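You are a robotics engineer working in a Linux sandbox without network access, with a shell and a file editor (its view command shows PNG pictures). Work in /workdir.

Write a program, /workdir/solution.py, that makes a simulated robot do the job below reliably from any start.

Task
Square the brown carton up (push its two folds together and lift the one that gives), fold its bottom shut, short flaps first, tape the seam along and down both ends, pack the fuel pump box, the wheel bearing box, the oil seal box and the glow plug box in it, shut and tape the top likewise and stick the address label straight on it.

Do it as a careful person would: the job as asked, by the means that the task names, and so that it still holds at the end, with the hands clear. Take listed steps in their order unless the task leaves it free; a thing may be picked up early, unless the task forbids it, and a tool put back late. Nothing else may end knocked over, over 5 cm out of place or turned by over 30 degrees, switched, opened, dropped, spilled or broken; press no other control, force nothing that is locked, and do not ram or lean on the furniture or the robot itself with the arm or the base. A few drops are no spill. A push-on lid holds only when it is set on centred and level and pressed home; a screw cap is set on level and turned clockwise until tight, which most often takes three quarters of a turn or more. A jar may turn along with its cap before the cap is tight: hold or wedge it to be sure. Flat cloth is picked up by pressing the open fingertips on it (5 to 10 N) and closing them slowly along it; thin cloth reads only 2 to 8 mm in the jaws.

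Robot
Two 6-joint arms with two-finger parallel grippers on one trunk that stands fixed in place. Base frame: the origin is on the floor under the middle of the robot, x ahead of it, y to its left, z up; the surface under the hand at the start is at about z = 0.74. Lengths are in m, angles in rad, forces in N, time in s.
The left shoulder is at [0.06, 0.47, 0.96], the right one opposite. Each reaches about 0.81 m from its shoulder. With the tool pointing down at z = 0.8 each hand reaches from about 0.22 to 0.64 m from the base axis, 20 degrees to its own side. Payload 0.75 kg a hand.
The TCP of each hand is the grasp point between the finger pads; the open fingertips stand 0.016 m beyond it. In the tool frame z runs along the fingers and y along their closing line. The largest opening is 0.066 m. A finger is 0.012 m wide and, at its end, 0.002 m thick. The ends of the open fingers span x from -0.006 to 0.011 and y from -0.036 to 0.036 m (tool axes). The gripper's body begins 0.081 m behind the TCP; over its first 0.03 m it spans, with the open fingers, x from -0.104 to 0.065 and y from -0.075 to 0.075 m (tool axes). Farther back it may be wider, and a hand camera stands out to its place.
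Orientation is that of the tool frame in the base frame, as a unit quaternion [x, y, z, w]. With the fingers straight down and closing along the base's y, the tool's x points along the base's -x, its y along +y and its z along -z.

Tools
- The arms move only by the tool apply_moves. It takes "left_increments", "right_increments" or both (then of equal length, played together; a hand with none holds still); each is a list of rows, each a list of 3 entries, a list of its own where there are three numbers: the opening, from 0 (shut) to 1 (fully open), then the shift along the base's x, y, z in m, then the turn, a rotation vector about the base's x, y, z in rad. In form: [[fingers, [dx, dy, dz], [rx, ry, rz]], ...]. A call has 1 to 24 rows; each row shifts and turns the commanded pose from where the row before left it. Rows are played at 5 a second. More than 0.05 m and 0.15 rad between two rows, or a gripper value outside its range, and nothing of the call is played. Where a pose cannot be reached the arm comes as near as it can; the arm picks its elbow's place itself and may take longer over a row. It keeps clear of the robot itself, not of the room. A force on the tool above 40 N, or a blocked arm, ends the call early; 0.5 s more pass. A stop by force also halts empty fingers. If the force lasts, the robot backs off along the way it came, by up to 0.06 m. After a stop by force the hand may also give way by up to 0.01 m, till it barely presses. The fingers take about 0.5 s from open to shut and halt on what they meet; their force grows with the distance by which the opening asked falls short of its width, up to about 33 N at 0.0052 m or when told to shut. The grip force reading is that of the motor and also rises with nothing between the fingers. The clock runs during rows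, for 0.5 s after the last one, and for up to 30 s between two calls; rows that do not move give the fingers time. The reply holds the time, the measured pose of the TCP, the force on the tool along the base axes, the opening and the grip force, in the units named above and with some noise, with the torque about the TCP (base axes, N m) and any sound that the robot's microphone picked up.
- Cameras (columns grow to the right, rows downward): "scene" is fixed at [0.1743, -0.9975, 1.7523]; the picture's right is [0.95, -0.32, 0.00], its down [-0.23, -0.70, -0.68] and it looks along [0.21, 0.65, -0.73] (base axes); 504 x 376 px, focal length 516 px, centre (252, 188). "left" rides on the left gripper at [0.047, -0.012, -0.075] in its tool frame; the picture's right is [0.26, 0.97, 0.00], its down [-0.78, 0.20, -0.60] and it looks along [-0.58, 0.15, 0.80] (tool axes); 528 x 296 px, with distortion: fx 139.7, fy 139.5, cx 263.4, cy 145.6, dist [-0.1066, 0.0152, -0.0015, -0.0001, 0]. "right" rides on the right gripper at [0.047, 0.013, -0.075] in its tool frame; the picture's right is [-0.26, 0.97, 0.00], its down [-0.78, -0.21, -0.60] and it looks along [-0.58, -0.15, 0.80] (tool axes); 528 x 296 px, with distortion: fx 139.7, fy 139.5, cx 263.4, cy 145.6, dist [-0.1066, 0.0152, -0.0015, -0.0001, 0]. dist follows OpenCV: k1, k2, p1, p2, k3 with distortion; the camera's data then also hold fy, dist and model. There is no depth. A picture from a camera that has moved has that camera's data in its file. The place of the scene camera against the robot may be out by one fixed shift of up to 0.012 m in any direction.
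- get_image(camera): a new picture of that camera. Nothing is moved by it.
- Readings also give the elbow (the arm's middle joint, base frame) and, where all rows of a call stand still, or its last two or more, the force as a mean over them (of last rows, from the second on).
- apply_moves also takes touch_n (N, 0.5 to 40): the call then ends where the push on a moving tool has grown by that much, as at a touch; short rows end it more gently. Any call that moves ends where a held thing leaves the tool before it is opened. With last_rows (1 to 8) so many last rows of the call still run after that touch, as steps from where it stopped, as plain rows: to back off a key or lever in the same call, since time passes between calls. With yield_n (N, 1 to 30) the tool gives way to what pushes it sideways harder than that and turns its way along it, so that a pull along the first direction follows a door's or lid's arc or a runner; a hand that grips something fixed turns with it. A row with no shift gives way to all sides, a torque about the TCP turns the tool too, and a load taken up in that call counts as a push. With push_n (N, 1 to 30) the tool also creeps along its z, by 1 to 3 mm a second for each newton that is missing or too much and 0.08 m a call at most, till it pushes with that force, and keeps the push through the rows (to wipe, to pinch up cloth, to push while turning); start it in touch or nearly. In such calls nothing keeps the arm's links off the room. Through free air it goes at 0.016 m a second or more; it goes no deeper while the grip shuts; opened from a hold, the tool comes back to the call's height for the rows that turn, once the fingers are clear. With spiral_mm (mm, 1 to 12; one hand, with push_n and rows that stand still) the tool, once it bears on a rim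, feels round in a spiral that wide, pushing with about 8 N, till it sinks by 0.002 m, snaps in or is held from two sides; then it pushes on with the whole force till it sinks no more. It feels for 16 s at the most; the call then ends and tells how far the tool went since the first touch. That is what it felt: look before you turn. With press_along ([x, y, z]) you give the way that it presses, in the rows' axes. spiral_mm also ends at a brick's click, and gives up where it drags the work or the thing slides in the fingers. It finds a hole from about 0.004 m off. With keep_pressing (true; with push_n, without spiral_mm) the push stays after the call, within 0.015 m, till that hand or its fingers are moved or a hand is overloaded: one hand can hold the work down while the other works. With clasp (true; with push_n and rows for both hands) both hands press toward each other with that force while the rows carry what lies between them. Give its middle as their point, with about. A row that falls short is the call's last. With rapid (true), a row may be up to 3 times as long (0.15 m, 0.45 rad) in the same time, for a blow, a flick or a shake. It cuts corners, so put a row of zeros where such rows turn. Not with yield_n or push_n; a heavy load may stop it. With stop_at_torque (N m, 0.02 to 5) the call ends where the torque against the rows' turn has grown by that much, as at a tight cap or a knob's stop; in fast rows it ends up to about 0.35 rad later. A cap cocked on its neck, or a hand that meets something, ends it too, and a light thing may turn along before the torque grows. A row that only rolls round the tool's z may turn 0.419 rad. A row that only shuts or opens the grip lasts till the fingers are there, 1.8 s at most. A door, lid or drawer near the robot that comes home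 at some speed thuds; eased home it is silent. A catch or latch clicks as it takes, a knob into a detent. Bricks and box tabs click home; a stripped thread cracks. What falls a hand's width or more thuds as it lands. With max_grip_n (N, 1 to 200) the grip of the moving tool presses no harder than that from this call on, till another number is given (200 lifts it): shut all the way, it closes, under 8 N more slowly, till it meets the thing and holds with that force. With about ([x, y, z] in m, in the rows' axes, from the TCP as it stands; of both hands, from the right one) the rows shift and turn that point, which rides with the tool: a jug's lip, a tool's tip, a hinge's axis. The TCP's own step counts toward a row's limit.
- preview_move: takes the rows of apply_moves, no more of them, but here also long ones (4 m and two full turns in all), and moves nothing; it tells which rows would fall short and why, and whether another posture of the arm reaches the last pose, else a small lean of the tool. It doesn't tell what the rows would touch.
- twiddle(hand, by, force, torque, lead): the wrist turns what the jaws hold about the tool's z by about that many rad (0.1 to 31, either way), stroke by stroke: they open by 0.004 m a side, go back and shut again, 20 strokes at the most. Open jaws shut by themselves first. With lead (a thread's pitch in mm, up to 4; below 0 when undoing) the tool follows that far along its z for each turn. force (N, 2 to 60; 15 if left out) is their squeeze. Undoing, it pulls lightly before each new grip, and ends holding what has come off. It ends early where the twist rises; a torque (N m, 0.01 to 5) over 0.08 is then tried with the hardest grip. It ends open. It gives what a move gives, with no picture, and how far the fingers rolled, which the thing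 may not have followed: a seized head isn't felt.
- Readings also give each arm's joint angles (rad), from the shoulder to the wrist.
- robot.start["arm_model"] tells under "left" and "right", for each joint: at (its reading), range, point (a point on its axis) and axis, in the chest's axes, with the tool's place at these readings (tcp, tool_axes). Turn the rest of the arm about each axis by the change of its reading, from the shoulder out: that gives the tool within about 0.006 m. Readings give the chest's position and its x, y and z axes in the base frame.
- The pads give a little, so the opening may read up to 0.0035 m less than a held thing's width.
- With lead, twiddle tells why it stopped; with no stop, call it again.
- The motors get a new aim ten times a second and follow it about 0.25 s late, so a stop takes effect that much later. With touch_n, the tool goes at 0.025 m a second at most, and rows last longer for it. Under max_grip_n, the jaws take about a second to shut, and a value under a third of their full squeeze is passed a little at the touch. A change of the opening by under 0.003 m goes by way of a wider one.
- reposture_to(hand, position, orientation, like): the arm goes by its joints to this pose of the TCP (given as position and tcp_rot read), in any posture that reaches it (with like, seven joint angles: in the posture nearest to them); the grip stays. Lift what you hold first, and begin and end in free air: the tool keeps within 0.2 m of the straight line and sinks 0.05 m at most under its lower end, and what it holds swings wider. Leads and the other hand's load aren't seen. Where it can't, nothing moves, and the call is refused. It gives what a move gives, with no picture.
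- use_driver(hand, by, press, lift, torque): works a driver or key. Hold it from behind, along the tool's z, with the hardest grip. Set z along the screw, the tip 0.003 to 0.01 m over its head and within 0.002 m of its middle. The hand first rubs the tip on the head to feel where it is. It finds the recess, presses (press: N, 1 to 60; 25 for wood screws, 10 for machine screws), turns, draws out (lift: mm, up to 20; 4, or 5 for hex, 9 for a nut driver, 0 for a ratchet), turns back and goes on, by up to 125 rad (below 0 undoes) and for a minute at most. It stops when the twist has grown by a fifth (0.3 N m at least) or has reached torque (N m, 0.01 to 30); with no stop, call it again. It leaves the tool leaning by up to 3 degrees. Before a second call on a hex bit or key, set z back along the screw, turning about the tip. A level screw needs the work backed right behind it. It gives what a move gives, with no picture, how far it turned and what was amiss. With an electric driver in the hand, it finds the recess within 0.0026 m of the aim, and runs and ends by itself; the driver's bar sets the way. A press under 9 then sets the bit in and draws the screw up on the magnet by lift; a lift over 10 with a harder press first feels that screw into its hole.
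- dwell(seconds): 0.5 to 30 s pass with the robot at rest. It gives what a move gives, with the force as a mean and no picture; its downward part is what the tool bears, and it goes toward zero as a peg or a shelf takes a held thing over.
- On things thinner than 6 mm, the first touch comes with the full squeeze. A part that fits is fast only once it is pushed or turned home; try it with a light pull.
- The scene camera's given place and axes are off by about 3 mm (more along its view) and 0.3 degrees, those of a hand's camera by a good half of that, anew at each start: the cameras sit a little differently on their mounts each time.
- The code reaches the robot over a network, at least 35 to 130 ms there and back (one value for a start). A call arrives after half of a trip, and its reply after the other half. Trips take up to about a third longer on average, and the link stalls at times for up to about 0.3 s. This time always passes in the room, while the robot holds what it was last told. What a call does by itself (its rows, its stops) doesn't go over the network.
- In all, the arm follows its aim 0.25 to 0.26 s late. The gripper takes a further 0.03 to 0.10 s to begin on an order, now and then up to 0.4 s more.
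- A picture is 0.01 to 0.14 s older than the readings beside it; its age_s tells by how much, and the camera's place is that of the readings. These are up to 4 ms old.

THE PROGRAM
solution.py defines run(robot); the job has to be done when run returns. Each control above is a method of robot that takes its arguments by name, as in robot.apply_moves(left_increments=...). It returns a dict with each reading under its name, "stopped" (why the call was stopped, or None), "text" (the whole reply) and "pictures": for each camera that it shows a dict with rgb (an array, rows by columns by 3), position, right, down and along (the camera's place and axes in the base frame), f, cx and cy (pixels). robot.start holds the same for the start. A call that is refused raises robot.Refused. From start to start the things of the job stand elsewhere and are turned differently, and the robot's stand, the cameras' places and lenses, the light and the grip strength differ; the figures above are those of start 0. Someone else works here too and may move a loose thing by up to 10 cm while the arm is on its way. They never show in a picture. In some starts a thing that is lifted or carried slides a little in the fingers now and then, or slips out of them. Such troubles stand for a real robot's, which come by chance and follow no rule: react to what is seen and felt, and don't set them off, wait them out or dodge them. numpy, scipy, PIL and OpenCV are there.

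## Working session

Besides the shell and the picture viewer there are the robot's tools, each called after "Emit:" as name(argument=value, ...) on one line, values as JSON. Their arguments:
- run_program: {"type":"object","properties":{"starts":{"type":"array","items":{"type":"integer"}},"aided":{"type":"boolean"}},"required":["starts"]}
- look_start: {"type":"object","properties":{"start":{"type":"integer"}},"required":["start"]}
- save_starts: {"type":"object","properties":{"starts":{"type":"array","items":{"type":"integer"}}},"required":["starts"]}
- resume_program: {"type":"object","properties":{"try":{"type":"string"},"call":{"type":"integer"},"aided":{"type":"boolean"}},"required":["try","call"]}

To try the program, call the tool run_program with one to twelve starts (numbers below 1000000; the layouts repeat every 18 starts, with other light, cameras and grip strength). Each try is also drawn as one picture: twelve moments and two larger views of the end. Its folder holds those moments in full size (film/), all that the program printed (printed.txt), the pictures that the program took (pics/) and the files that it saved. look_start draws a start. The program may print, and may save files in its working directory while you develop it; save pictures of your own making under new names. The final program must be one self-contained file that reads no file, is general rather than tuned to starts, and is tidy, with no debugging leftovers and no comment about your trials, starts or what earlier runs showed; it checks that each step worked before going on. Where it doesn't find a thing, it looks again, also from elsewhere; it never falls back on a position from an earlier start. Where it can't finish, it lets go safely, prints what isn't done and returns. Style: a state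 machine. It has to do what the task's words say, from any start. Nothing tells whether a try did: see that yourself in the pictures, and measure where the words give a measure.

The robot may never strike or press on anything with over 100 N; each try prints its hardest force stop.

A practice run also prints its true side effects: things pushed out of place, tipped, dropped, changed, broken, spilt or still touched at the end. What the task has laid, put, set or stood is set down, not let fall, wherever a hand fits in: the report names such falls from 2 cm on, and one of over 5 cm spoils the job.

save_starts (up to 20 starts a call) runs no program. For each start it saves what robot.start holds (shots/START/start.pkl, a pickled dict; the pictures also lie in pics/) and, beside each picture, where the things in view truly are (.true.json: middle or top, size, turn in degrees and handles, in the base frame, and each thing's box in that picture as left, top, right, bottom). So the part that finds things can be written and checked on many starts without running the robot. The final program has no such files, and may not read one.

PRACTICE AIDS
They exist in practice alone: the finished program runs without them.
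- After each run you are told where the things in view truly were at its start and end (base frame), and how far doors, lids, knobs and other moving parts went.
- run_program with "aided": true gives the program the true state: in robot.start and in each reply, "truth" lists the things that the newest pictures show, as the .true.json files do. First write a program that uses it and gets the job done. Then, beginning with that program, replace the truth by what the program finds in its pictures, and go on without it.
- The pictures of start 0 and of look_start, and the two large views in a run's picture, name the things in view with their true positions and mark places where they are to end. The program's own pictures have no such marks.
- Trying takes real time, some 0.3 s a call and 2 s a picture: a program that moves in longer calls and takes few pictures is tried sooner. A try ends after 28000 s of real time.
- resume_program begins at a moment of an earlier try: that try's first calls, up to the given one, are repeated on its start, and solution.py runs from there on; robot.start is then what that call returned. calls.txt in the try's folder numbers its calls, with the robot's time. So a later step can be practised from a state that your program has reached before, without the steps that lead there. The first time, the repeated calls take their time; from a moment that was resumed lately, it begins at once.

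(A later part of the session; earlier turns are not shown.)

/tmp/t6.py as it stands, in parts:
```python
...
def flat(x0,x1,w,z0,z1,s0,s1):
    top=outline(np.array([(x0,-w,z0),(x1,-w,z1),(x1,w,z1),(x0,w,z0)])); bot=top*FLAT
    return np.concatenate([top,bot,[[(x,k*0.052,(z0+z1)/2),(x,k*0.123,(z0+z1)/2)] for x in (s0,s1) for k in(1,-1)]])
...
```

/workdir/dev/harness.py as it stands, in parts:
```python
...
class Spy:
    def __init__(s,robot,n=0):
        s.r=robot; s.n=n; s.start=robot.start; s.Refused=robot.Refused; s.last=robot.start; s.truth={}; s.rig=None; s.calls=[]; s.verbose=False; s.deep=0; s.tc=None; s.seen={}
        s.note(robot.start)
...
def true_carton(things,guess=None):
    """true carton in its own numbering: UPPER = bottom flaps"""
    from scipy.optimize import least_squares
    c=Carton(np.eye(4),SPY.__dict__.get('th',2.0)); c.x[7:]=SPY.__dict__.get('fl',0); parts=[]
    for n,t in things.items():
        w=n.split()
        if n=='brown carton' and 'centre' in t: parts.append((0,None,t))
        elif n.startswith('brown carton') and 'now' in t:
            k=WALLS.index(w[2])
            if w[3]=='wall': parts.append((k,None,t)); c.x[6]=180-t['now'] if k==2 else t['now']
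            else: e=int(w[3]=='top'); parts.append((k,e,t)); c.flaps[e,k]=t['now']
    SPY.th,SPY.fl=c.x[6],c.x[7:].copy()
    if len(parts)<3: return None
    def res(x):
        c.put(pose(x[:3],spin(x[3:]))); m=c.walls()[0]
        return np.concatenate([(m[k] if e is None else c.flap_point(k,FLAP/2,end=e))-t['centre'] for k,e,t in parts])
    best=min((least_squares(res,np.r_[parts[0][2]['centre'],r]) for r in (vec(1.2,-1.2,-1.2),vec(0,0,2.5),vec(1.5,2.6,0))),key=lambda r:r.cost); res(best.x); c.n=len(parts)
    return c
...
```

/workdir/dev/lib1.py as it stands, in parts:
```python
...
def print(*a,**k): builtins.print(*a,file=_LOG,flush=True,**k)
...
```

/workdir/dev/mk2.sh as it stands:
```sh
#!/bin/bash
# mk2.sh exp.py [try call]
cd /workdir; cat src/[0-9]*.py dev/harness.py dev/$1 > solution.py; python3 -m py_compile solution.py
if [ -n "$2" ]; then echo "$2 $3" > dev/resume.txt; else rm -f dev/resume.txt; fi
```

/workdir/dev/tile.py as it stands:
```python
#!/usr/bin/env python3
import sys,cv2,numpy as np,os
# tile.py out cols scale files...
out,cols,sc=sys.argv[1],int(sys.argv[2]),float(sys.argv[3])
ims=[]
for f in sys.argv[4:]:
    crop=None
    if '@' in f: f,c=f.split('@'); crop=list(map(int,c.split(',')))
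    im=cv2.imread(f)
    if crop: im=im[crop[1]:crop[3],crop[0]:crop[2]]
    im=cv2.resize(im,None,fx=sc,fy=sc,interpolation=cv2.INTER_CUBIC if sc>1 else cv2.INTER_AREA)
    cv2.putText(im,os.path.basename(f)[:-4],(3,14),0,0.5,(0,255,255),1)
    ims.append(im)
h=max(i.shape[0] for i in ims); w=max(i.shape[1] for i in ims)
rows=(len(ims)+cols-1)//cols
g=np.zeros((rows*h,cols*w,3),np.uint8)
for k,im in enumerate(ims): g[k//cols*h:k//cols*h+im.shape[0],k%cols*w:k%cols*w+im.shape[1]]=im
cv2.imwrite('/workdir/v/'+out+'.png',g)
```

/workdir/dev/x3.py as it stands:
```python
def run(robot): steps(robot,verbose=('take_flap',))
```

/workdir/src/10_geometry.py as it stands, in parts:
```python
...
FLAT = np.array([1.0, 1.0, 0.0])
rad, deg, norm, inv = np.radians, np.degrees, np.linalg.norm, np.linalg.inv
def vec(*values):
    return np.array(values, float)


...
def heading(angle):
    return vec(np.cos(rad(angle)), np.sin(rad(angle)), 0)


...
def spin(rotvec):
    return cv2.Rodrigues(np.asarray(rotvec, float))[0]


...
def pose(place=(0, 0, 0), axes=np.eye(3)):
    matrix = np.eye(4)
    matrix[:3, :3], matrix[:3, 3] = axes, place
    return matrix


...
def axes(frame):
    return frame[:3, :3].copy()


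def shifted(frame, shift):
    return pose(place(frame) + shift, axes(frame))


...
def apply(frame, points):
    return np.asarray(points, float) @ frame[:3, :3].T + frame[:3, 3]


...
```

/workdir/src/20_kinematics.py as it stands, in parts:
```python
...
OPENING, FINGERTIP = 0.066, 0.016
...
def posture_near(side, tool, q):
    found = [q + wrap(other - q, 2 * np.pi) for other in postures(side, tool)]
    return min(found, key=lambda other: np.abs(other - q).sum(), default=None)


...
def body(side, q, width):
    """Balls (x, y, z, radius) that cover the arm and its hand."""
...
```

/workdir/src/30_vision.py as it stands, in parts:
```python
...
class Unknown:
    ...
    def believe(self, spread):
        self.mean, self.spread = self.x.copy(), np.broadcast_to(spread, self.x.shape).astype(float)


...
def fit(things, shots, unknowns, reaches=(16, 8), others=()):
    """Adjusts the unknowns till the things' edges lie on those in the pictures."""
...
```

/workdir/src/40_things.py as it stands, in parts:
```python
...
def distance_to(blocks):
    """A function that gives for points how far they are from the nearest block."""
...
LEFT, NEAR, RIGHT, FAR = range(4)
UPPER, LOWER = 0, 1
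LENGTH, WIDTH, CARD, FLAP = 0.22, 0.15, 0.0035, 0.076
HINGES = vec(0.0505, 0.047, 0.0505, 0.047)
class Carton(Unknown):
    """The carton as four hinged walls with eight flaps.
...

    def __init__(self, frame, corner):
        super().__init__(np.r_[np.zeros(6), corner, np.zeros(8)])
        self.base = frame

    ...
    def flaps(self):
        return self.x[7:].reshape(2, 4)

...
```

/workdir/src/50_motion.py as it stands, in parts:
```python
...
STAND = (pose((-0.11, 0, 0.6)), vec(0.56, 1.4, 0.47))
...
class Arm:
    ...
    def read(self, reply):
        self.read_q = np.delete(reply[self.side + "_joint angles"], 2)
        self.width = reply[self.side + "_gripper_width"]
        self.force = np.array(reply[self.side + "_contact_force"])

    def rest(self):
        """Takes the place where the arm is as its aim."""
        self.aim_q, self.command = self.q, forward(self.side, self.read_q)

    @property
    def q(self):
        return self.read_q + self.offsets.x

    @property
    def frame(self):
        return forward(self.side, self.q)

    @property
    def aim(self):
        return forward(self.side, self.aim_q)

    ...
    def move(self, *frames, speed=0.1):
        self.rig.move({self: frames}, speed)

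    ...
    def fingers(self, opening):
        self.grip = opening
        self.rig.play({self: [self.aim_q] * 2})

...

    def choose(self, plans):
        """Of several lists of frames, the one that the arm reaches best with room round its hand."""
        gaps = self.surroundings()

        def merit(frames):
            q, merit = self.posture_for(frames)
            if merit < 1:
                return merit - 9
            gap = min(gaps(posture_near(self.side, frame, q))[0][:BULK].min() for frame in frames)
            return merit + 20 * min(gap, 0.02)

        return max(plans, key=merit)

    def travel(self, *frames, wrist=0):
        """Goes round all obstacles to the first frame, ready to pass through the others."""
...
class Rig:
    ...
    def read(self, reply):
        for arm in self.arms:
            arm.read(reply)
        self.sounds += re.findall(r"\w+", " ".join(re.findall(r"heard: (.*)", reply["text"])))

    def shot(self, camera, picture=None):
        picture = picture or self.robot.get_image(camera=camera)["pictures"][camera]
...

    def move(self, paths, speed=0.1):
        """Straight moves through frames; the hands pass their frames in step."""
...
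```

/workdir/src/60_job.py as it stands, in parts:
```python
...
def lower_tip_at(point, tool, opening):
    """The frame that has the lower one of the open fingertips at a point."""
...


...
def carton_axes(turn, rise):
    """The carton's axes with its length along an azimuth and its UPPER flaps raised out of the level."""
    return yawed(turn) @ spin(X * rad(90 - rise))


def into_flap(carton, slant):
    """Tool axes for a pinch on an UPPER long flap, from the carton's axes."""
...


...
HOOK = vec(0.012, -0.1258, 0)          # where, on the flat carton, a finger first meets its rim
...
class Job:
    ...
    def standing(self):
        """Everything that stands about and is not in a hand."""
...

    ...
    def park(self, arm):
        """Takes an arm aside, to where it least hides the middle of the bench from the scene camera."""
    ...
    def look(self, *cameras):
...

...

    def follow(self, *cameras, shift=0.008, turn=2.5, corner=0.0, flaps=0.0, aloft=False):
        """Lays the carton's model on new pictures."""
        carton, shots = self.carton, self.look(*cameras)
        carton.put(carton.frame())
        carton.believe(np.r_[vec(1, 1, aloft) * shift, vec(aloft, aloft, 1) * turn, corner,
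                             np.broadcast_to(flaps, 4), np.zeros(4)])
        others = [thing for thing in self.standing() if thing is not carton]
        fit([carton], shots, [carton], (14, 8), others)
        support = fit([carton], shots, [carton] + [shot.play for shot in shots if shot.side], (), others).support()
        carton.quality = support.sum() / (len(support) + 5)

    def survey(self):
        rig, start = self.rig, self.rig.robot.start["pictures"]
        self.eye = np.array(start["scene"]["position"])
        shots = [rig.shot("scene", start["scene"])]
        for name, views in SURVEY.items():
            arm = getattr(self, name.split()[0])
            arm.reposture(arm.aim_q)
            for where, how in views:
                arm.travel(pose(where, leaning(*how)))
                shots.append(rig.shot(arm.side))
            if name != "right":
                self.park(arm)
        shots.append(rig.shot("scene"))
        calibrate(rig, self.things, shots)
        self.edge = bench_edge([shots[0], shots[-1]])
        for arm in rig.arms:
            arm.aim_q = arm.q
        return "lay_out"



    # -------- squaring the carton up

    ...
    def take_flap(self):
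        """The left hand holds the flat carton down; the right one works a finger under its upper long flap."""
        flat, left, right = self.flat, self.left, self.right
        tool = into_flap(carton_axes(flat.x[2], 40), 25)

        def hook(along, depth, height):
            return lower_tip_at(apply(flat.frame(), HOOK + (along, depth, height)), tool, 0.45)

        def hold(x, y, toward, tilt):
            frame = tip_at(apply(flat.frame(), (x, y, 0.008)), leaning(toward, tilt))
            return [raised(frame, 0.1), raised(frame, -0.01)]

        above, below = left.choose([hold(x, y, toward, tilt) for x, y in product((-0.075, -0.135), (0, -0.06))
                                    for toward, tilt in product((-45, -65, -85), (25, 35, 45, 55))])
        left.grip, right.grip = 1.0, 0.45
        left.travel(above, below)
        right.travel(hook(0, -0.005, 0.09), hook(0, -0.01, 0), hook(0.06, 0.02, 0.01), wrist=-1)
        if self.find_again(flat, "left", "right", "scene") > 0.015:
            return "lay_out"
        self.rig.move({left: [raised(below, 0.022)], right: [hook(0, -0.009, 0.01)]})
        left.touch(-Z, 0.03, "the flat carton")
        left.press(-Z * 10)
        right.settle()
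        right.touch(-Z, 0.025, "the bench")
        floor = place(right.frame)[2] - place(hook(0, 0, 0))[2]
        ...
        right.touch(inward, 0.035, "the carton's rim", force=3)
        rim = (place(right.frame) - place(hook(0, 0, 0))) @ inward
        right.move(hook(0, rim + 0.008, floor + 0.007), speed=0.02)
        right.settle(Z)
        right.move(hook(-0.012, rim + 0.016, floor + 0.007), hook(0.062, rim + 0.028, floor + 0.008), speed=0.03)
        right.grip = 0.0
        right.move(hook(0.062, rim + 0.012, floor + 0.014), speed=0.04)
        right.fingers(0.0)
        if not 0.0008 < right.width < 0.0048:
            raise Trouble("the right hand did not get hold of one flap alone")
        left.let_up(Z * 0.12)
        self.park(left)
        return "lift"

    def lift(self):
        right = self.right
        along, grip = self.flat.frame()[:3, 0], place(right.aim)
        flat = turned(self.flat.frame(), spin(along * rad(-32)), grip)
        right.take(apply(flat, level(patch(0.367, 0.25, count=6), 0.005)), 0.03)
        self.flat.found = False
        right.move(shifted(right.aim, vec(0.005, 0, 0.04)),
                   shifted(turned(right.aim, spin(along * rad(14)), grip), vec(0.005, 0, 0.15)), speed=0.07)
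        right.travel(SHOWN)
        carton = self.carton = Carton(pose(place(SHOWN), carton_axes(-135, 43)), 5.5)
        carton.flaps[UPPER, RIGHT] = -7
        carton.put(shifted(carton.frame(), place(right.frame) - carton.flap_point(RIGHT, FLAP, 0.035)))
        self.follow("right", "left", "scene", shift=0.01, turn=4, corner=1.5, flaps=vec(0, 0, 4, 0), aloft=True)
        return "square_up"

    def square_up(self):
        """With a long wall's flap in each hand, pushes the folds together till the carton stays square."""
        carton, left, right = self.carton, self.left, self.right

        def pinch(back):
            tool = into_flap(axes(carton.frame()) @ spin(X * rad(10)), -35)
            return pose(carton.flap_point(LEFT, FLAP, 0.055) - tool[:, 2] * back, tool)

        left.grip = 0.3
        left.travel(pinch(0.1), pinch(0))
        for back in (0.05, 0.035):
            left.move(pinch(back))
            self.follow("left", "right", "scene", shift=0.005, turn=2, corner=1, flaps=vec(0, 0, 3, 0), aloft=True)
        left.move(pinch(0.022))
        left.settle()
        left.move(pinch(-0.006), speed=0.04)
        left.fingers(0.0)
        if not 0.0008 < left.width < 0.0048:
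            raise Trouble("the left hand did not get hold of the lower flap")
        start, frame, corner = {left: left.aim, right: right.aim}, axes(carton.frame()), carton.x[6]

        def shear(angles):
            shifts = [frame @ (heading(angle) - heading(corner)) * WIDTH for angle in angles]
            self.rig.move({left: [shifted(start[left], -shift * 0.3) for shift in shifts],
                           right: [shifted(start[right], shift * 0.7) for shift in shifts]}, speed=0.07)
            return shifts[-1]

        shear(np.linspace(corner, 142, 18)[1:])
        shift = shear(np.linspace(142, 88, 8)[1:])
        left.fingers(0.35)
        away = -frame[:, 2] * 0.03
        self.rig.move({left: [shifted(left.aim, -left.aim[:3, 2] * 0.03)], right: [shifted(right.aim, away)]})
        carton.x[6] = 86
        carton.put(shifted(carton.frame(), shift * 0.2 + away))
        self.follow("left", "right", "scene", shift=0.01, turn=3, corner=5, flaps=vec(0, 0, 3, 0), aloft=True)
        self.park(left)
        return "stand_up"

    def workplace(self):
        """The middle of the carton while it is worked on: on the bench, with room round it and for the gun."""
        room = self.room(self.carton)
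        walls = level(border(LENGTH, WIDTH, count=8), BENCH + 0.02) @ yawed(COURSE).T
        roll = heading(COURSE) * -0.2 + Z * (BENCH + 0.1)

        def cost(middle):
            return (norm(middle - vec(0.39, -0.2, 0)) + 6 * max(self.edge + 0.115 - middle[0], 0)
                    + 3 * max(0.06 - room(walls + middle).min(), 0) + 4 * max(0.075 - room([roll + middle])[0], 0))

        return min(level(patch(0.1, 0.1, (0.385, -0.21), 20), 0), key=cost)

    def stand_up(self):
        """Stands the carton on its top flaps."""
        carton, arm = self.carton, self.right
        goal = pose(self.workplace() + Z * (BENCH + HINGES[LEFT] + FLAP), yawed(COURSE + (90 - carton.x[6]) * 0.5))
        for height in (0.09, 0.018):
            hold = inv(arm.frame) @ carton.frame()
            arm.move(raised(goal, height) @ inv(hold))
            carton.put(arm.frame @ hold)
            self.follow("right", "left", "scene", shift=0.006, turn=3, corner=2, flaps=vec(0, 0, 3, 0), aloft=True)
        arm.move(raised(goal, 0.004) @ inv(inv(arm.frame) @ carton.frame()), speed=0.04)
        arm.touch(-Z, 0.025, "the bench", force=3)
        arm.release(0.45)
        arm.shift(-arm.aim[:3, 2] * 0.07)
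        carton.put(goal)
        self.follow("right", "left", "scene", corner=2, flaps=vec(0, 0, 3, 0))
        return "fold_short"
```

```bash
cd /workdir/runs; for d in 043 044; do echo "######## $d"; awk '/^def gunpose/{f=1} f' ${d}_start1/solution.py | cut -c1-250 | head -32; echo; grep -vE "NOTE" ${d}_start1/log.txt | cut -c1-200 | head -24; done; ls 043_start1/pics 047_start1/pics | head -60
```

```text
######## 043
def gunpose(b,p,G):
    o,A=b.ctx['G']; R=G@A.T; return (np.asarray(p)-R@o,R)
def run(robot):
    b=Bot(robot); b.ctx['G']=(None,tool(90,76,180).T@gunaxes(0)); guninfo(b)
    y=-0.141
    def to(x,z,gam,**k): b.move(right=gunpose(b,V(x,y,z),gunaxes(gam)),**k)
    to(0.44,0.98,30,step=0.02); guninfo(b,'above')
    to(0.44,0.945,30,step=0.01); b.feel('right',lim=3); guninfo(b,'touch'); b.mark('touch')
    b.by('right',-Z*0.01); b.by('right',-X*0.04,step=0.006); guninfo(b,'drag',('scene','left'))
    b.by('right',-X*0.03,step=0.006); guninfo(b,'drag',('scene','left','right'))

   TRUTH  #226 o(343,-139,866) u(-1.00,0.01,-0.00) az179 w(-0.00,0.00,1.00) th=89.1 bb=88 bt=9 fb=88 ft=-7 lb=90 lt=-1 rb=90 [7 1]
   GUN roller (444,-199,957) X(-0.00,0.24,-0.97) Z(0.02,-0.97,-0.24) in hand (-153,-25,127) pivot 40 T(-0.14,0.12,0.00)
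 #227 r (373,-139,1148) e(3,2,-20) r(-2,3,0) F(4,2,-3) w21.6 
   TRUTH above #228 o(343,-139,866) u(-1.00,0.01,0.00) az179 w(0.00,-0.00,1.00) th=89.1 bb=88 bt=9 fb=88 ft=-7 lb=90 lt=-1 rb=90 [7 1]
   GUN roller (432,-145,958) X(0.45,-0.03,-0.89) Z(0.01,-1.00,0.03) in hand (-152,-24,126) pivot 40 T(-0.01,0.26,0.03)
 #229 r (374,-141,1118) e(3,-1,-14) r(-1,2,-0) F(3,1,-0) w21.6 
feel #232 right (374,-141,1116) e (3,-0,-4) (2,1,5)
   TRUTH touch #233 o(343,-139,866) u(-1.00,0.00,0.00) az180 w(0.00,-0.00,1.00) th=88.9 bb=90 bt=9 fb=90 ft=-6 lb=90 lt=-1 rb=90 [7 0]
   GUN roller (441,-142,929) X(0.49,-0.01,-0.87) Z(-0.02,-1.00,0.00) in hand (-151,-25,125) pivot 40 T(-0.06,-0.15,-0.02)
=== touch at call 233
 #234 r (373,-141,1114) e(2,-0,5) r(0,-1,-0) F(0,0,8) w21.6 
 #235 r (337,-142,1111) e(6,-2,2) r(-0,-1,-0) F(1,0,6) w21.6 
   TRUTH drag #237 o(342,-139,866) u(-1.00,-0.01,0.00) az-180 w(0.00,-0.01,1.00) th=88.9 bb=90 bt=9 fb=90 ft=-6 lb=90 lt=-1 rb=90 [7 0]
   GUN roller (413,-143,929) X(0.54,-0.00,-0.84) Z(-0.00,-1.00,-0.00) in hand (-151,-19,126) pivot 40 T(-0.06,-0.54,-0.06)
 #238 r (307,-142,1111) e(6,-2,1) r(-0,-1,-0) F(2,-1,5) w21.6 
   TRUTH drag #241 o(342,-139,866) u(-1.00,-0.01,0.00) az-179 w(0.00,-0.01,1.00) th=88.9 bb=90 bt=9 fb=90 ft=-6 lb=90 lt=-1 rb=90 [8 1]
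   GUN roller (384,-144,929) X(0.54,-0.01,-0.84) Z(-0.02,-1.00,0.00) in hand (-151,-19,125) pivot 40 T(-0.13,-0.51,-0.05)
######## 044
def gunpose(b,p,G):
    o,A=b.ctx['G']; R=G@A.T; return (np.asarray(p)-R@o,R)
def run(robot):
    b=Bot(robot); y=-0.141
    def to(x,z,gam,**k): b.move(right=gunpose(b,V(x,y,z),gunaxes(gam)),**k)
    b.move(left=[(b.cmd['left'][0]+Z*0.07,),(V(0.33,0.02,0.98),tool(-85,85,0))],step=0.02,turn=0.1); guninfo(b,'left off',('scene','left')); b.mark('left off')
    print([k for k in b.last])
    b.by('right',-X*0.05,step=0.006); guninfo(b,'drag',('left',))
    b.by('right',Z*0.035,step=0.006); guninfo(b,'lift',('left',))
    b.by('right',Z*0.03,step=0.006); guninfo(b,'lift',('left',))
    b.by('right',Z*0.03-X*0.03,step=0.006); guninfo(b,'lift',('left','scene'))

 #239 l (329,18,965) e(-1,-2,-15) r(2,1,-0) F(2,-3,-2) w0.0 
   TRUTH left off #241 o(342,-131,866) u(-1.00,-0.01,-0.00) az-179 w(-0.00,-0.00,1.00) th=88.9 bb=90 bt=9 fb=90 lb=90 lt=-1 rb=90 [8 1]
   GUN roller (381,-141,930) X(0.54,0.00,-0.84) Z(0.00,-1.00,0.00) in hand (-152,-18,125) pivot 40 T(-0.06,-0.56,0.04)
=== left off at call 241
['stopped', 'text', 'time_s', 'left_position', 'left_tcp_rot', 'left_contact_force', 'left_torque', 'left_gripper_width', 'left_finger_force', 'left_joint angles', 'left_elbow', 'right_position', 'rig
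 #242 r (256,-142,1111) e(5,-1,1) r(-0,-1,-0) F(2,2,4) w21.6 
   TRUTH drag #243 o(341,-130,866) u(-1.00,-0.01,-0.00) az-179 w(-0.00,-0.00,1.00) th=88.9 bb=90 bt=9 fb=90 lb=90 lt=-1 rb=90 [8 1]
   GUN roller (335,-142,930) X(0.55,-0.00,-0.83) Z(0.00,-1.00,0.00) in hand (-150,-17,126) pivot 40 T(-0.06,-0.54,0.05)
 #244 r (250,-144,1126) e(-1,-4,-18) r(-2,2,-0) F(-1,-2,-6) w21.6 
   TRUTH lift #245 o(341,-130,866) u(-1.00,-0.01,-0.00) az-179 w(-0.00,0.00,1.00) th=88.9 bb=90 bt=9 fb=90 lb=90 lt=-1 rb=90 [8 1]
   GUN roller (315,-149,940) X(0.49,-0.02,-0.87) Z(-0.01,-1.00,0.02) in hand (-150,-22,127) pivot 41 T(0.04,0.20,-0.02)
 #246 r (250,-142,1157) e(-1,-2,-17) r(-2,2,-0) F(-0,-1,-5) w21.6 
   TRUTH lift #247 o(341,-130,866) u(-1.00,-0.01,-0.00) az-179 w(-0.00,0.00,1.00) th=88.9 bb=90 bt=9 fb=90 lb=90 lt=-1 rb=90 [8 1]
   GUN roller (314,-147,971) X(0.48,-0.02,-0.88) Z(-0.01,-1.00,0.02) in hand (-150,-23,126) pivot 40 T(0.05,0.20,0.03)
 #248 r (223,-140,1183) e(2,1,-22) r(-3,2,-1) F(1,-0,-6) w21.6 
   TRUTH lift #250 o(341,-130,866) u(-1.00,-0.01,-0.00) az-179 w(-0.00,0.00,1.00) th=88.9 bb=90 bt=9 fb=90 lb=90 lt=-1 rb=90 [9 1]
   GUN roller (286,-146,997) X(0.47,-0.03,-0.88) Z(0.01,-1.00,0.03) in hand (-148,-23,127) pivot 41 T(0.06,0.19,0.02)
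043_start1/pics:
271_right.json
271_right.png
272_scene.json
272_scene.png
274_scene.json
274_scene.png
279_scene.json
279_scene.png
282_scene.json
282_scene.png
283_left.json
283_left.png
285_scene.json
285_scene.png
286_left.json
286_left.png
287_right.json
287_right.png

047_start1/pics:
294_left.json
294_left.png
295_left.json
295_left.png
299_left.json
299_left.png
300_scene.json
300_scene.png
302_left.json
302_left.png
303_scene.json
303_scene.png
305_left.json
305_left.png
307_left.json
307_left.png
309_left.json
309_left.png
311_left.json
311_left.png
313_left.json
313_left.png
315_left.json
315_left.png
317_left.json
317_left.png
319_left.json
319_left.png
321_left.json
321_left.png
322_scene.json
322_scene.png
```

```bash
cd /workdir; python3 - <<'E'
import cv2
im=cv2.imread('runs/047_start1/film.png'); print(im.shape)
E
ls runs/047_start1/film; python3 dev/tile.py out 2 1.0 $(ls runs/047_start1/pics/*scene.png | tail -2) $(ls runs/047_start1/pics/*left.png | sed -n '2p;9p')
```

```text
(1000, 1280, 3)
00_343s.png
01_343s.png
02_350s.png
03_350s.png
04_350s.png
05_354s.png
06_354s.png
07_372s.png
08_372s.png
09_372s.png
10_372s.png
11_372s.png
```

View /workdir/v/out.png

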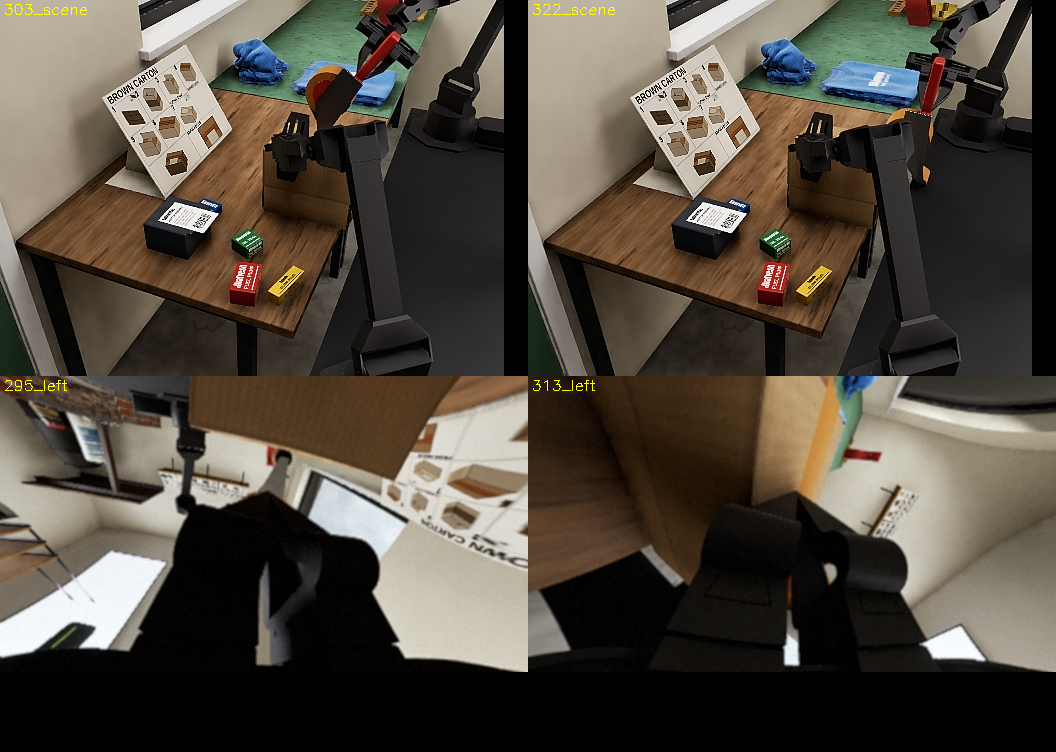

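```bash
cd /workdir; python3 - <<'E'
import re
p='src/40_things.py'; s=open(p).read()
old=s[s.index("    def __init__(self, frame, corner):"):s.index("    @property\n    def flaps")]
new='''    def __init__(self, base, corner):
        super().__init__(np.r_[np.zeros(6), corner, np.zeros(8)])
        self.base, self.hanging = base, True

    def anchor(self):
        """What its shift and turn refer to: the rim of the flap by which it hangs, else its middle."""
        if not self.hanging:
            return np.eye(4)
        hinge = heading(self.x[6]) * WIDTH / 2 + Y * CARD / 2 + Z * HINGES[RIGHT]
        return pose(hinge, spin(X * rad(self.flaps[UPPER, RIGHT]))) @ pose(Z * FLAP)

    def frame(self):
        return self.base @ pose(self.x[:3], spin(rad(self.x[3:6]))) @ inv(self.anchor())

    def put(self, frame):
        self.base, self.x[:6] = frame @ self.anchor(), 0

'''
s=s.replace(old,new); open(p,'w').write(s)

p='src/50_motion.py'; s=open(p).read()
s=s.replace('''    def choose(self, plans):''','''    def gap_to_stand(self, frame):
        balls = body(self.side, posture_near(self.side, frame, self.aim_q), self.grip * OPENING)
        return (distance_to([STAND])(balls[:, :3]) - balls[:, 3]).min()

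    def choose(self, plans):''')
open(p,'w').write(s)

p='src/60_job.py'; s=open(p).read()
old=s[s.index("    def follow(self"):s.index("    def survey(self)")]
new='''    def follow(self, *cameras, shift=0.008, turn=2.5, corner=0.0, flaps=0.0):
        """Lays the carton's model on new pictures; the numbers tell how far it may be out."""
        carton, shots = self.carton, self.look(*cameras)
        free = (vec(1, 0.35, 0.7), vec(0.7, 1, 0.7)) if carton.hanging else (FLAT, Z)
        carton.put(carton.frame())
        carton.believe(np.r_[free[0] * shift, free[1] * turn, corner, np.broadcast_to(flaps, 4), np.zeros(4)])
        others = [thing for thing in self.standing() if thing is not carton]
        fit([carton], shots, [carton], (14, 8), others)
        support = fit([carton], shots, [carton] + [shot.play for shot in shots if shot.side], (), others).support()
        carton.quality = support.sum() / (len(support) + 5)

'''
s=s.replace(old,new)
s=s.replace('''        tool = into_flap(carton_axes(flat.x[2], 40), 25)

        def hook(along, depth, height):
            return lower_tip_at(apply(flat.frame(), HOOK + (along, depth, height)), tool, 0.45)
''','''
        def hook(along, depth, height):
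            tool = into_flap(carton_axes(flat.x[2], self.rise), 25)
            return lower_tip_at(apply(flat.frame(), HOOK + (along, depth, height)), tool, 0.45)
''')
s=s.replace('''        left.grip, right.grip = 1.0, 0.45
        left.travel(above, below)
''','''        left.grip, right.grip, self.rise = 1.0, 0.45, 40
        while self.rise < 58 and right.gap_to_stand(hook(0, -0.01, 0)) < 0.002:
            self.rise += 2
        left.travel(above, below)
''')
s=s.replace("0.0008 < right.width < 0.0048","0.0008 < right.width < 0.0062").replace("0.0008 < left.width < 0.0048","0.0008 < left.width < 0.0062")
s=s.replace("spin(along * rad(-32))","spin(along * rad(8 - self.rise))").replace("spin(along * rad(14))","spin(along * rad(self.rise - 26))")
old=s[s.index("        carton = self.carton = Carton("):s.index('        return "square_up"')]
new='''        self.carton = Carton(right.frame @ pose(axes=into_flap(np.eye(3), 25).T) @ pose(X * 0.035), 6)
        self.carton.flaps[UPPER, RIGHT] = -0.22 * self.rise
        self.follow("right", "left", "scene", shift=0.007, turn=3.5, corner=1, flaps=vec(0, 0, 3, 0))
'''
s=s.replace(old,new)
s=s.replace("left.grip = 0.3\n","left.grip = 0.38\n")
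s=s.replace('''shift=0.005, turn=2, corner=1, flaps=vec(0, 0, 3, 0), aloft=True)''','''shift=0.004, turn=1.5, corner=0.7, flaps=vec(0, 0, 2, 0))''')
old=s[s.index("        start, frame, corner = {left"):s.index("    def workplace(self)")]
new='''        start, frame, corner = {left: left.aim, right: right.aim}, axes(carton.frame()), carton.x[6]
        hold = inv(right.frame) @ carton.frame() @ carton.anchor()

        def shear(angles):
            shifts = [frame @ (heading(angle) - heading(corner)) * WIDTH for angle in angles]
            self.rig.move({left: [shifted(start[left], -shift * 0.3) for shift in shifts],
                           right: [shifted(start[right], shift * 0.7) for shift in shifts]}, speed=0.07)

        shear(np.linspace(corner, 142, 18)[1:])
        shear(np.linspace(142, 88, 8)[1:])
        left.fingers(0.35)
        self.rig.move({left: [shifted(left.aim, -left.aim[:3, 2] * 0.03)], right: [shifted(right.aim, -frame[:, 2] * 0.03)]})
        carton.base, carton.x[:7] = right.frame @ hold, (0, 0, 0, 0, 0, 0, 86)
        self.follow("left", "right", "scene", shift=0.006, turn=3, corner=5, flaps=vec(2, 0, 4, 0))
        self.park(left)
        return "stand_up"

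'''
s=s.replace(old,new)
s=s.replace("corner=2, flaps=vec(0, 0, 3, 0), aloft=True)","corner=2, flaps=vec(0, 0, 3, 0))")
s=s.replace('''        carton.put(goal)
''','''        carton.hanging = False
        carton.put(goal)
''')
s=s.replace('return "lay_out"\n\n\n\n','return "lay_out"\n\n')
open(p,'w').write(s)
p='dev/harness.py'; s=open(p).read()
s=s.replace("c=Carton(np.eye(4),SPY.__dict__.get('th',2.0));","c=Carton(np.eye(4),SPY.__dict__.get('th',2.0)); c.hanging=False;")
open(p,'w').write(s)
E
echo "def run(robot): steps(robot,verbose=('square_up','stand_up'))" > dev/x3.py; dev/mk2.sh x3.py
```

```text
(no output)
```

Emit:
run_program(starts=[4,12,1,9], aided=true)

```text
start 4: the program ran to its end; ended at 141 s after 91 calls; force stops 0; side effects: sp carton back bottom is still touched; picture: runs/060_start4/film.png
truly, at the start (base frame, m): brown carton middle [0.475, -0.177, 0.742], turned -90.0 degrees; fuel pump box middle [0.499, 0.108, 0.76], turned -65.0 degrees; brown carton inside top [0.43, -0.177, 0.818], turned -90.0 degrees; wheel bearing box middle [0.361, -0.005, 0.752], turned 19.0 degrees; oil seal box middle [0.504, -0.023, 0.756], turned 6.0 degrees; glow plug box middle [0.37, 0.138, 0.754], turned -94.0 degrees; address label middle [0.61, 0.083, 0.815], turned -90.0 degrees; brown carton left bottom flap middle [0.39, -0.142, 0.748], turned to 0.0 degrees (shut 90.0, open 0.0); brown carton front bottom flap middle [0.386, -0.177, 0.742], turned to 0.0 degrees (shut 90.0, open 0.0); brown carton back bottom flap middle [0.386, -0.327, 0.751], turned to 0.0 degrees (shut 90.0, open 0.0); brown carton left wall middle [0.475, -0.142, 0.748], turned to 2.0 degrees (shut 90.0, open 0.0); brown carton back wall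 middle [0.475, -0.327, 0.751], turned to 178.0 degrees (shut 90.0, open 0.0); brown carton left top flap middle [0.56, -0.142, 0.748], turned to 0.0 degrees (shut 90.0, open 0.0); brown carton front top flap middle [0.564, -0.177, 0.742], turned to 0.0 degrees (shut 90.0, open 0.0); brown carton back top flap middle [0.564, -0.327, 0.751], turned to 0.0 degrees (shut 90.0, open 0.0)
truly, at the end (base frame, m): brown carton middle [0.501, -0.104, 0.963], turned -123.0 degrees; fuel pump box middle [0.499, 0.108, 0.76], turned -65.0 degrees; brown carton inside top [0.524, -0.101, 1.048], turned -123.0 degrees; wheel bearing box middle [0.361, -0.005, 0.752], turned 19.0 degrees; oil seal box middle [0.504, -0.023, 0.756], turned 6.0 degrees; glow plug box middle [0.37, 0.138, 0.754], turned -94.0 degrees; brown carton back bottom flap middle [0.389, -0.19, 1.066], turned to -6.6 degrees (shut 90.0, open 0.0); brown carton right bottom flap middle [0.361, -0.217, 1.057], turned to -0.0 degrees (shut 90.0, open 0.0); brown carton front bottom flap middle [0.451, -0.059, 1.02], turned to -0.3 degrees (shut 90.0, open 0.0); brown carton left bottom flap middle [0.48, -0.035, 1.021], turned to 0.6 degrees (shut 90.0, open 0.0); brown carton back wall middle [0.436, -0.233, 1.005], turned to 173.1 degrees (shut 90.0, open 0.0); brown carton right wall middle [0.409, -0.26, 1.002], turned to 6.9 degrees (shut 90.0, open 0.0); brown carton left wall middle [0.529, -0.078, 0.966], turned to 6.9 degrees (shut 90.0, open 0.0); brown carton back top flap middle [0.487, -0.278, 0.948], turned to -0.4 degrees (shut 90.0, open 0.0); brown carton right top flap middle [0.458, -0.302, 0.947], turned to 0.8 degrees (shut 90.0, open 0.0); brown carton left top flap middle [0.577, -0.12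, 0.911], turned to -0.9 degrees (shut 90.0, open 0.0)
truly, parts that move: brown carton left bottom flap turns from 90 (shut) to 0 (open) degrees: 0 at the start, 0 to 0.7 on the way, 0.6 at the end; brown carton front bottom flap turns from 90 (shut) to 0 (open) degrees: 0 at the start, -0.3 to 0 on the way, -0.3 at the end; brown carton back bottom flap turns from 90 (shut) to 0 (open) degrees: 0 at the start, -22.2 to 0 on the way, -6.6 at the end; brown carton left wall turns from 90 (shut) to 0 (open) degrees: 2 at the start, 2 to 7.1 on the way, 6.9 at the end; brown carton back wall turns from 90 (shut) to 0 (open) degrees: 178 at the start, 172.9 to 178 on the way, 173.1 at the end; brown carton left top flap turns from 90 (shut) to 0 (open) degrees: 0 at the start, -0.9 to 0 on the way, -0.9 at the end; brown carton front top flap turns from 90 (shut) to 0 (open) degrees: 0 at the start, 0 to 1.3 on the way, 1.3 at the end; brown carton back top flap turns from 90 (shut) to 0 (open) degrees: 0 at the start, -0.4 to 0 on the way, -0.4 at the end

start 12: the program ran to its end; ended at 126 s after 91 calls; force stops 0; side effects: sp carton left bottom is still touched; sp carton back bottom is still touched; picture: runs/060_start12/film.png
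truly, at the start (base frame, m): fuel pump box middle [0.407, 0.208, 0.76], turned -153.0 degrees; brown carton inside top [0.334, -0.163, 0.818], turned -112.0 degrees; wheel bearing box middle [0.298, 0.024, 0.752], turned -158.0 degrees; oil seal box middle [0.388, 0.034, 0.756], turned -123.0 degrees; glow plug box middle [0.302, 0.192, 0.754], turned 70.0 degrees; address label middle [0.56, 0.119, 0.815], turned -70.0 degrees; brown carton left bottom flap middle [0.309, -0.115, 0.748], turned to 0.0 degrees (shut 90.0, open 0.0); brown carton front bottom flap middle [0.293, -0.147, 0.742], turned to 0.0 degrees (shut 90.0, open 0.0); brown carton left wall middle [0.388, -0.147, 0.748], turned to 2.0 degrees (shut 90.0, open 0.0); brown carton back bottom flap middle [0.237, -0.286, 0.751], turned to 0.0 degrees (shut 90.0, open 0.0); brown carton left top flap middle [0.467, -0.179, 0.748], turned to 0.0 degrees (shut 90.0, open 0.0); brown carton back wall middle [0.319, -0.319, 0.751], turned to 178.0 degrees (shut 90.0, open 0.0); brown carton front top flap middle [0.457, -0.213, 0.742], turned to 0.0 degrees (shut 90.0, open 0.0); brown carton back top flap middle [0.402, -0.352, 0.751], turned to 0.0 degrees (shut 90.0, open 0.0); label feeder middle [0.585, 0.127, 0.777], turned -70.0 degrees; leaflet middle [0.674, -0.203, 0.873], turned -105.0 degrees
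truly, at the end (base frame, m): fuel pump box middle [0.407, 0.208, 0.76], turned -153.0 degrees; brown carton inside top [0.419, -0.124, 0.818], turned -100.0 degrees; wheel bearing box middle [0.298, 0.024, 0.752], turned -158.0 degrees; oil seal box middle [0.388, 0.034, 0.756], turned -123.0 degrees; glow plug box middle [0.302, 0.192, 0.754], turned 70.0 degrees; address label middle [0.56, 0.119, 0.815], turned -70.0 degrees; brown carton left bottom flap middle [0.386, -0.082, 0.748], turned to 0.5 degrees (shut 90.0, open 0.0); brown carton back bottom flap middle [0.351, -0.264, 0.761], turned to -15.9 degrees (shut 90.0, open 0.0); brown carton right bottom flap middle [0.347, -0.299, 0.744], turned to -0.0 degrees (shut 90.0, open 0.0); brown carton front bottom flap middle [0.376, -0.116, 0.742], turned to -0.1 degrees (shut 90.0, open 0.0); brown carton left wall middle [0.469, -0.097, 0.748], turned to 2.0 degrees (shut 90.0, open 0.0); brown carton back wall middle [0.437, -0.279, 0.751], turned to 178.0 degrees (shut 90.0, open 0.0); brown carton left top flap middle [0.553, -0.112, 0.748], turned to 0.0 degrees (shut 90.0, open 0.0); brown carton front top flap middle [0.55, -0.147, 0.742], turned to 0.0 degrees (shut 90.0, open 0.0); brown carton back top flap middle [0.524, -0.294, 0.752], turned to -1.1 degrees (shut 90.0, open 0.0); label feeder middle [0.585, 0.127, 0.777], turned -70.0 degrees
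truly, parts that move: brown carton left bottom flap turns from 90 (shut) to 0 (open) degrees: 0 at the start, 0 to 0.5 on the way, 0.5 at the end; brown carton front bottom flap turns from 90 (shut) to 0 (open) degrees: 0 at the start, -0.1 to 0.1 on the way, -0.1 at the end; brown carton left wall turns from 90 (shut) to 0 (open) degrees: 2 at the start, 2 to 2 on the way, 2 at the end; brown carton back bottom flap turns from 90 (shut) to 0 (open) degrees: 0 at the start, -15.9 to 0 on the way, -15.9 at the end; brown carton left top flap turns from 90 (shut) to 0 (open) degrees: 0 at the start, 0 to 0 on the way, 0 at the end; brown carton back wall turns from 90 (shut) to 0 (open) degrees: 178 at the start, 178 to 178 on the way, 178 at the end; brown carton front top flap turns from 90 (shut) to 0 (open) degrees: 0 at the start, 0 to 0 on the way, 0 at the end; brown carton back top flap turns from 90 (shut) to 0 (open) degrees: 0 at the start, -1.5 to 0 on the way, -1.1 at the end

start 1: the program ran to its end; ended at 171 s after 126 calls; force stops 0; side effects: none; picture: runs/060_start1/film.png
truly, at the start (base frame, m): brown carton middle [0.425, -0.127, 0.742], turned -90.0 degrees; fuel pump box middle [0.378, 0.225, 0.76], turned -78.0 degrees; brown carton inside top [0.38, -0.127, 0.818], turned -90.0 degrees; wheel bearing box middle [0.574, 0.017, 0.752], turned 171.0 degrees; oil seal box middle [0.428, 0.103, 0.756], turned -112.0 degrees; glow plug box middle [0.301, 0.192, 0.754], turned -104.0 degrees; address label middle [0.56, 0.133, 0.815], turned -90.0 degrees; brown carton back wall middle [0.425, -0.277, 0.751], turned to 178.0 degrees (shut 90.0, open 0.0); brown carton back top flap middle [0.514, -0.277, 0.751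], turned to 0.0 degrees (shut 90.0, open 0.0); brown carton back bottom flap middle [0.336, -0.277, 0.751], turned to 0.0 degrees (shut 90.0, open 0.0); brown carton front top flap middle [0.514, -0.127, 0.742], turned to 0.0 degrees (shut 90.0, open 0.0); brown carton left wall middle [0.425, -0.092, 0.748], turned to 2.0 degrees (shut 90.0, open 0.0); brown carton left top flap middle [0.51, -0.092, 0.748], turned to 0.0 degrees (shut 90.0, open 0.0); brown carton front bottom flap middle [0.336, -0.127, 0.742], turned to 0.0 degrees (shut 90.0, open 0.0); brown carton left bottom flap middle [0.34, -0.092, 0.748], turned to 0.0 degrees (shut 90.0, open 0.0); red tape gun middle [0.464, -0.543, 0.769], turned 10.0 degrees
truly, at the end (base frame, m): brown carton middle [0.462, -0.153, 0.866], turned 152.0 degrees; fuel pump box middle [0.378, 0.225, 0.76], turned -78.0 degrees; brown carton inside top [0.425, -0.22, 0.911], turned 152.0 degrees; wheel bearing box middle [0.573, 0.027, 0.752], turned 172.0 degrees; oil seal box middle [0.428, 0.103, 0.756], turned -112.0 degrees; glow plug box middle [0.301, 0.192, 0.754], turned -104.0 degrees; address label middle [0.56, 0.133, 0.815], turned -90.0 degrees; brown carton back bottom flap middle [0.37, -0.282, 0.955], turned to -7.6 degrees (shut 90.0, open 0.0); brown carton right bottom flap middle [0.319, -0.162, 0.951], turned to -0.0 degrees (shut 90.0, open 0.0); brown carton back wall middle [0.372, -0.278, 0.866], turned to 97.5 degrees (shut 90.0, open 0.0); brown carton left bottom flap middle [0.515, -0.268, 0.951], turned to 0.7 degrees (shut 90.0, open 0.0); brown carton front bottom flap middle [0.462, -0.152, 0.955], turned to -1.4 degrees (shut 90.0, open 0.0); brown carton right wall middle [0.319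, -0.162, 0.866], turned to 82.5 degrees (shut 90.0, open 0.0); brown carton left wall middle [0.515, -0.268, 0.866], turned to 82.5 degrees (shut 90.0, open 0.0); brown carton back top flap middle [0.372, -0.278, 0.778], turned to -1.2 degrees (shut 90.0, open 0.0); brown carton right top flap middle [0.319, -0.162, 0.782], turned to 1.0 degrees (shut 90.0, open 0.0)
truly, parts that move: brown carton back wall turns from 90 (shut) to 0 (open) degrees: 178 at the start, 45 to 178 on the way, 97.5 at the end; brown carton back top flap turns from 90 (shut) to 0 (open) degrees: 0 at the start, -1.2 to 0 on the way, -1.2 at the end; brown carton back bottom flap turns from 90 (shut) to 0 (open) degrees: 0 at the start, -20.3 to 0 on the way, -7.6 at the end; brown carton front top flap turns from 90 (shut) to 0 (open) degrees: 0 at the start, 0 to 0.8 on the way, 0.8 at the end; brown carton left wall turns from 90 (shut) to 0 (open) degrees: 2 at the start, 2 to 135 on the way, 82.5 at the end; brown carton left top flap turns from 90 (shut) to 0 (open) degrees: 0 at the start, -0.4 to 0 on the way, -0.4 at the end; brown carton front bottom flap turns from 90 (shut) to 0 (open) degrees: 0 at the start, -7.2 to 0.1 on the way, -1.4 at the end; brown carton left bottom flap turns from 90 (shut) to 0 (open) degrees: 0 at the start, 0 to 0.7 on the way, 0.7 at the end

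start 9: the program ran to its end; ended at 110 s after 78 calls; force stops 0; side effects: sp carton left is still touched; sp carton back bottom is still touched; picture: runs/060_start9/film.png
truly, at the start (base frame, m): brown carton middle [0.4, -0.149, 0.742], turned -85.0 degrees; fuel pump box middle [0.417, 0.181, 0.76], turned 72.0 degrees; brown carton inside top [0.356, -0.153, 0.818], turned -85.0 degrees; wheel bearing box middle [0.298, 0.028, 0.752], turned -1.0 degrees; oil seal box middle [0.415, 0.045, 0.756], turned -101.0 degrees; glow plug box middle [0.3, 0.14, 0.754], turned 82.0 degrees; address label middle [0.539, 0.17, 0.815], turned -105.0 degrees; brown carton back wall middle [0.414, -0.298, 0.751], turned to 178.0 degrees (shut 90.0, open 0.0); brown carton back top flap middle [0.503, -0.29, 0.751], turned to 0.0 degrees (shut 90.0, open 0.0); brown carton back bottom flap middle [0.326, -0.306, 0.751], turned to 0.0 degrees (shut 90.0, open 0.0); brown carton left wall middle [0.397, -0.114, 0.748], turned to 2.0 degrees (shut 90.0, open 0.0); brown carton front top flap middle [0.489, -0.141, 0.742], turned to 0.0 degrees (shut 90.0, open 0.0); brown carton front bottom flap middle [0.312, -0.157, 0.742], turned to 0.0 degrees (shut 90.0, open 0.0); brown carton left top flap middle [0.481, -0.106, 0.748], turned to 0.0 degrees (shut 90.0, open 0.0); brown carton left bottom flap middle [0.312, -0.122, 0.748], turned to 0.0 degrees (shut 90.0, open 0.0); leaflet middle [0.676, -0.19, 0.873], turned -81.0 degrees
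truly, at the end (base frame, m): brown carton middle [0.443, -0.155, 0.742], turned -81.0 degrees; fuel pump box middle [0.417, 0.181, 0.76], turned 72.0 degrees; brown carton inside top [0.399, -0.162, 0.818], turned -81.0 degrees; wheel bearing box middle [0.298, 0.028, 0.752], turned -1.0 degrees; oil seal box middle [0.415, 0.045, 0.756], turned -101.0 degrees; address label middle [0.539, 0.17, 0.815], turned -105.0 degrees; brown carton left wall middle [0.437, -0.12, 0.748], turned to 2.0 degrees (shut 90.0, open 0.0); brown carton back bottom flap middle [0.383, -0.317, 0.767], turned to -24.9 degrees (shut 90.0, open 0.0); brown carton right bottom flap middle [0.389, -0.351, 0.744], turned to -0.0 degrees (shut 90.0, open 0.0); brown carton left bottom flap middle [0.353, -0.134, 0.748], turned to 0.0 degrees (shut 90.0, open 0.0); brown carton left top flap middle [0.521, -0.106, 0.748], turned to 0.0 degrees (shut 90.0, open 0.0); brown carton front bottom flap middle [0.355, -0.169, 0.742], turned to 0.1 degrees (shut 90.0, open 0.0); brown carton front top flap middle [0.531, -0.14, 0.742], turned to 0.1 degrees (shut 90.0, open 0.0); brown carton back wall middle [0.467, -0.303, 0.751], turned to 178.0 degrees (shut 90.0, open 0.0); brown carton back top flap middle [0.555, -0.288, 0.751], turned to -0.8 degrees (shut 90.0, open 0.0); leaflet middle [0.68, -0.188, 0.873], turned -80.0 degrees
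truly, parts that move: brown carton back wall turns from 90 (shut) to 0 (open) degrees: 178 at the start, 178 to 178 on the way, 178 at the end; brown carton back top flap turns from 90 (shut) to 0 (open) degrees: 0 at the start, -0.8 to 0 on the way, -0.8 at the end; brown carton back bottom flap turns from 90 (shut) to 0 (open) degrees: 0 at the start, -24.9 to 0 on the way, -24.9 at the end; brown carton left wall turns from 90 (shut) to 0 (open) degrees: 2 at the start, 2 to 2 on the way, 2 at the end; brown carton front top flap turns from 90 (shut) to 0 (open) degrees: 0 at the start, 0 to 0.1 on the way, 0.1 at the end; brown carton front bottom flap turns from 90 (shut) to 0 (open) degrees: 0 at the start, 0 to 0.1 on the way, 0.1 at the end; brown carton left top flap turns from 90 (shut) to 0 (open) degrees: 0 at the start, 0 to 0 on the way, 0 at the end; brown carton left bottom flap turns from 90 (shut) to 0 (open) degrees: 0 at the start, 0 to 0 on the way, 0 at the end
```

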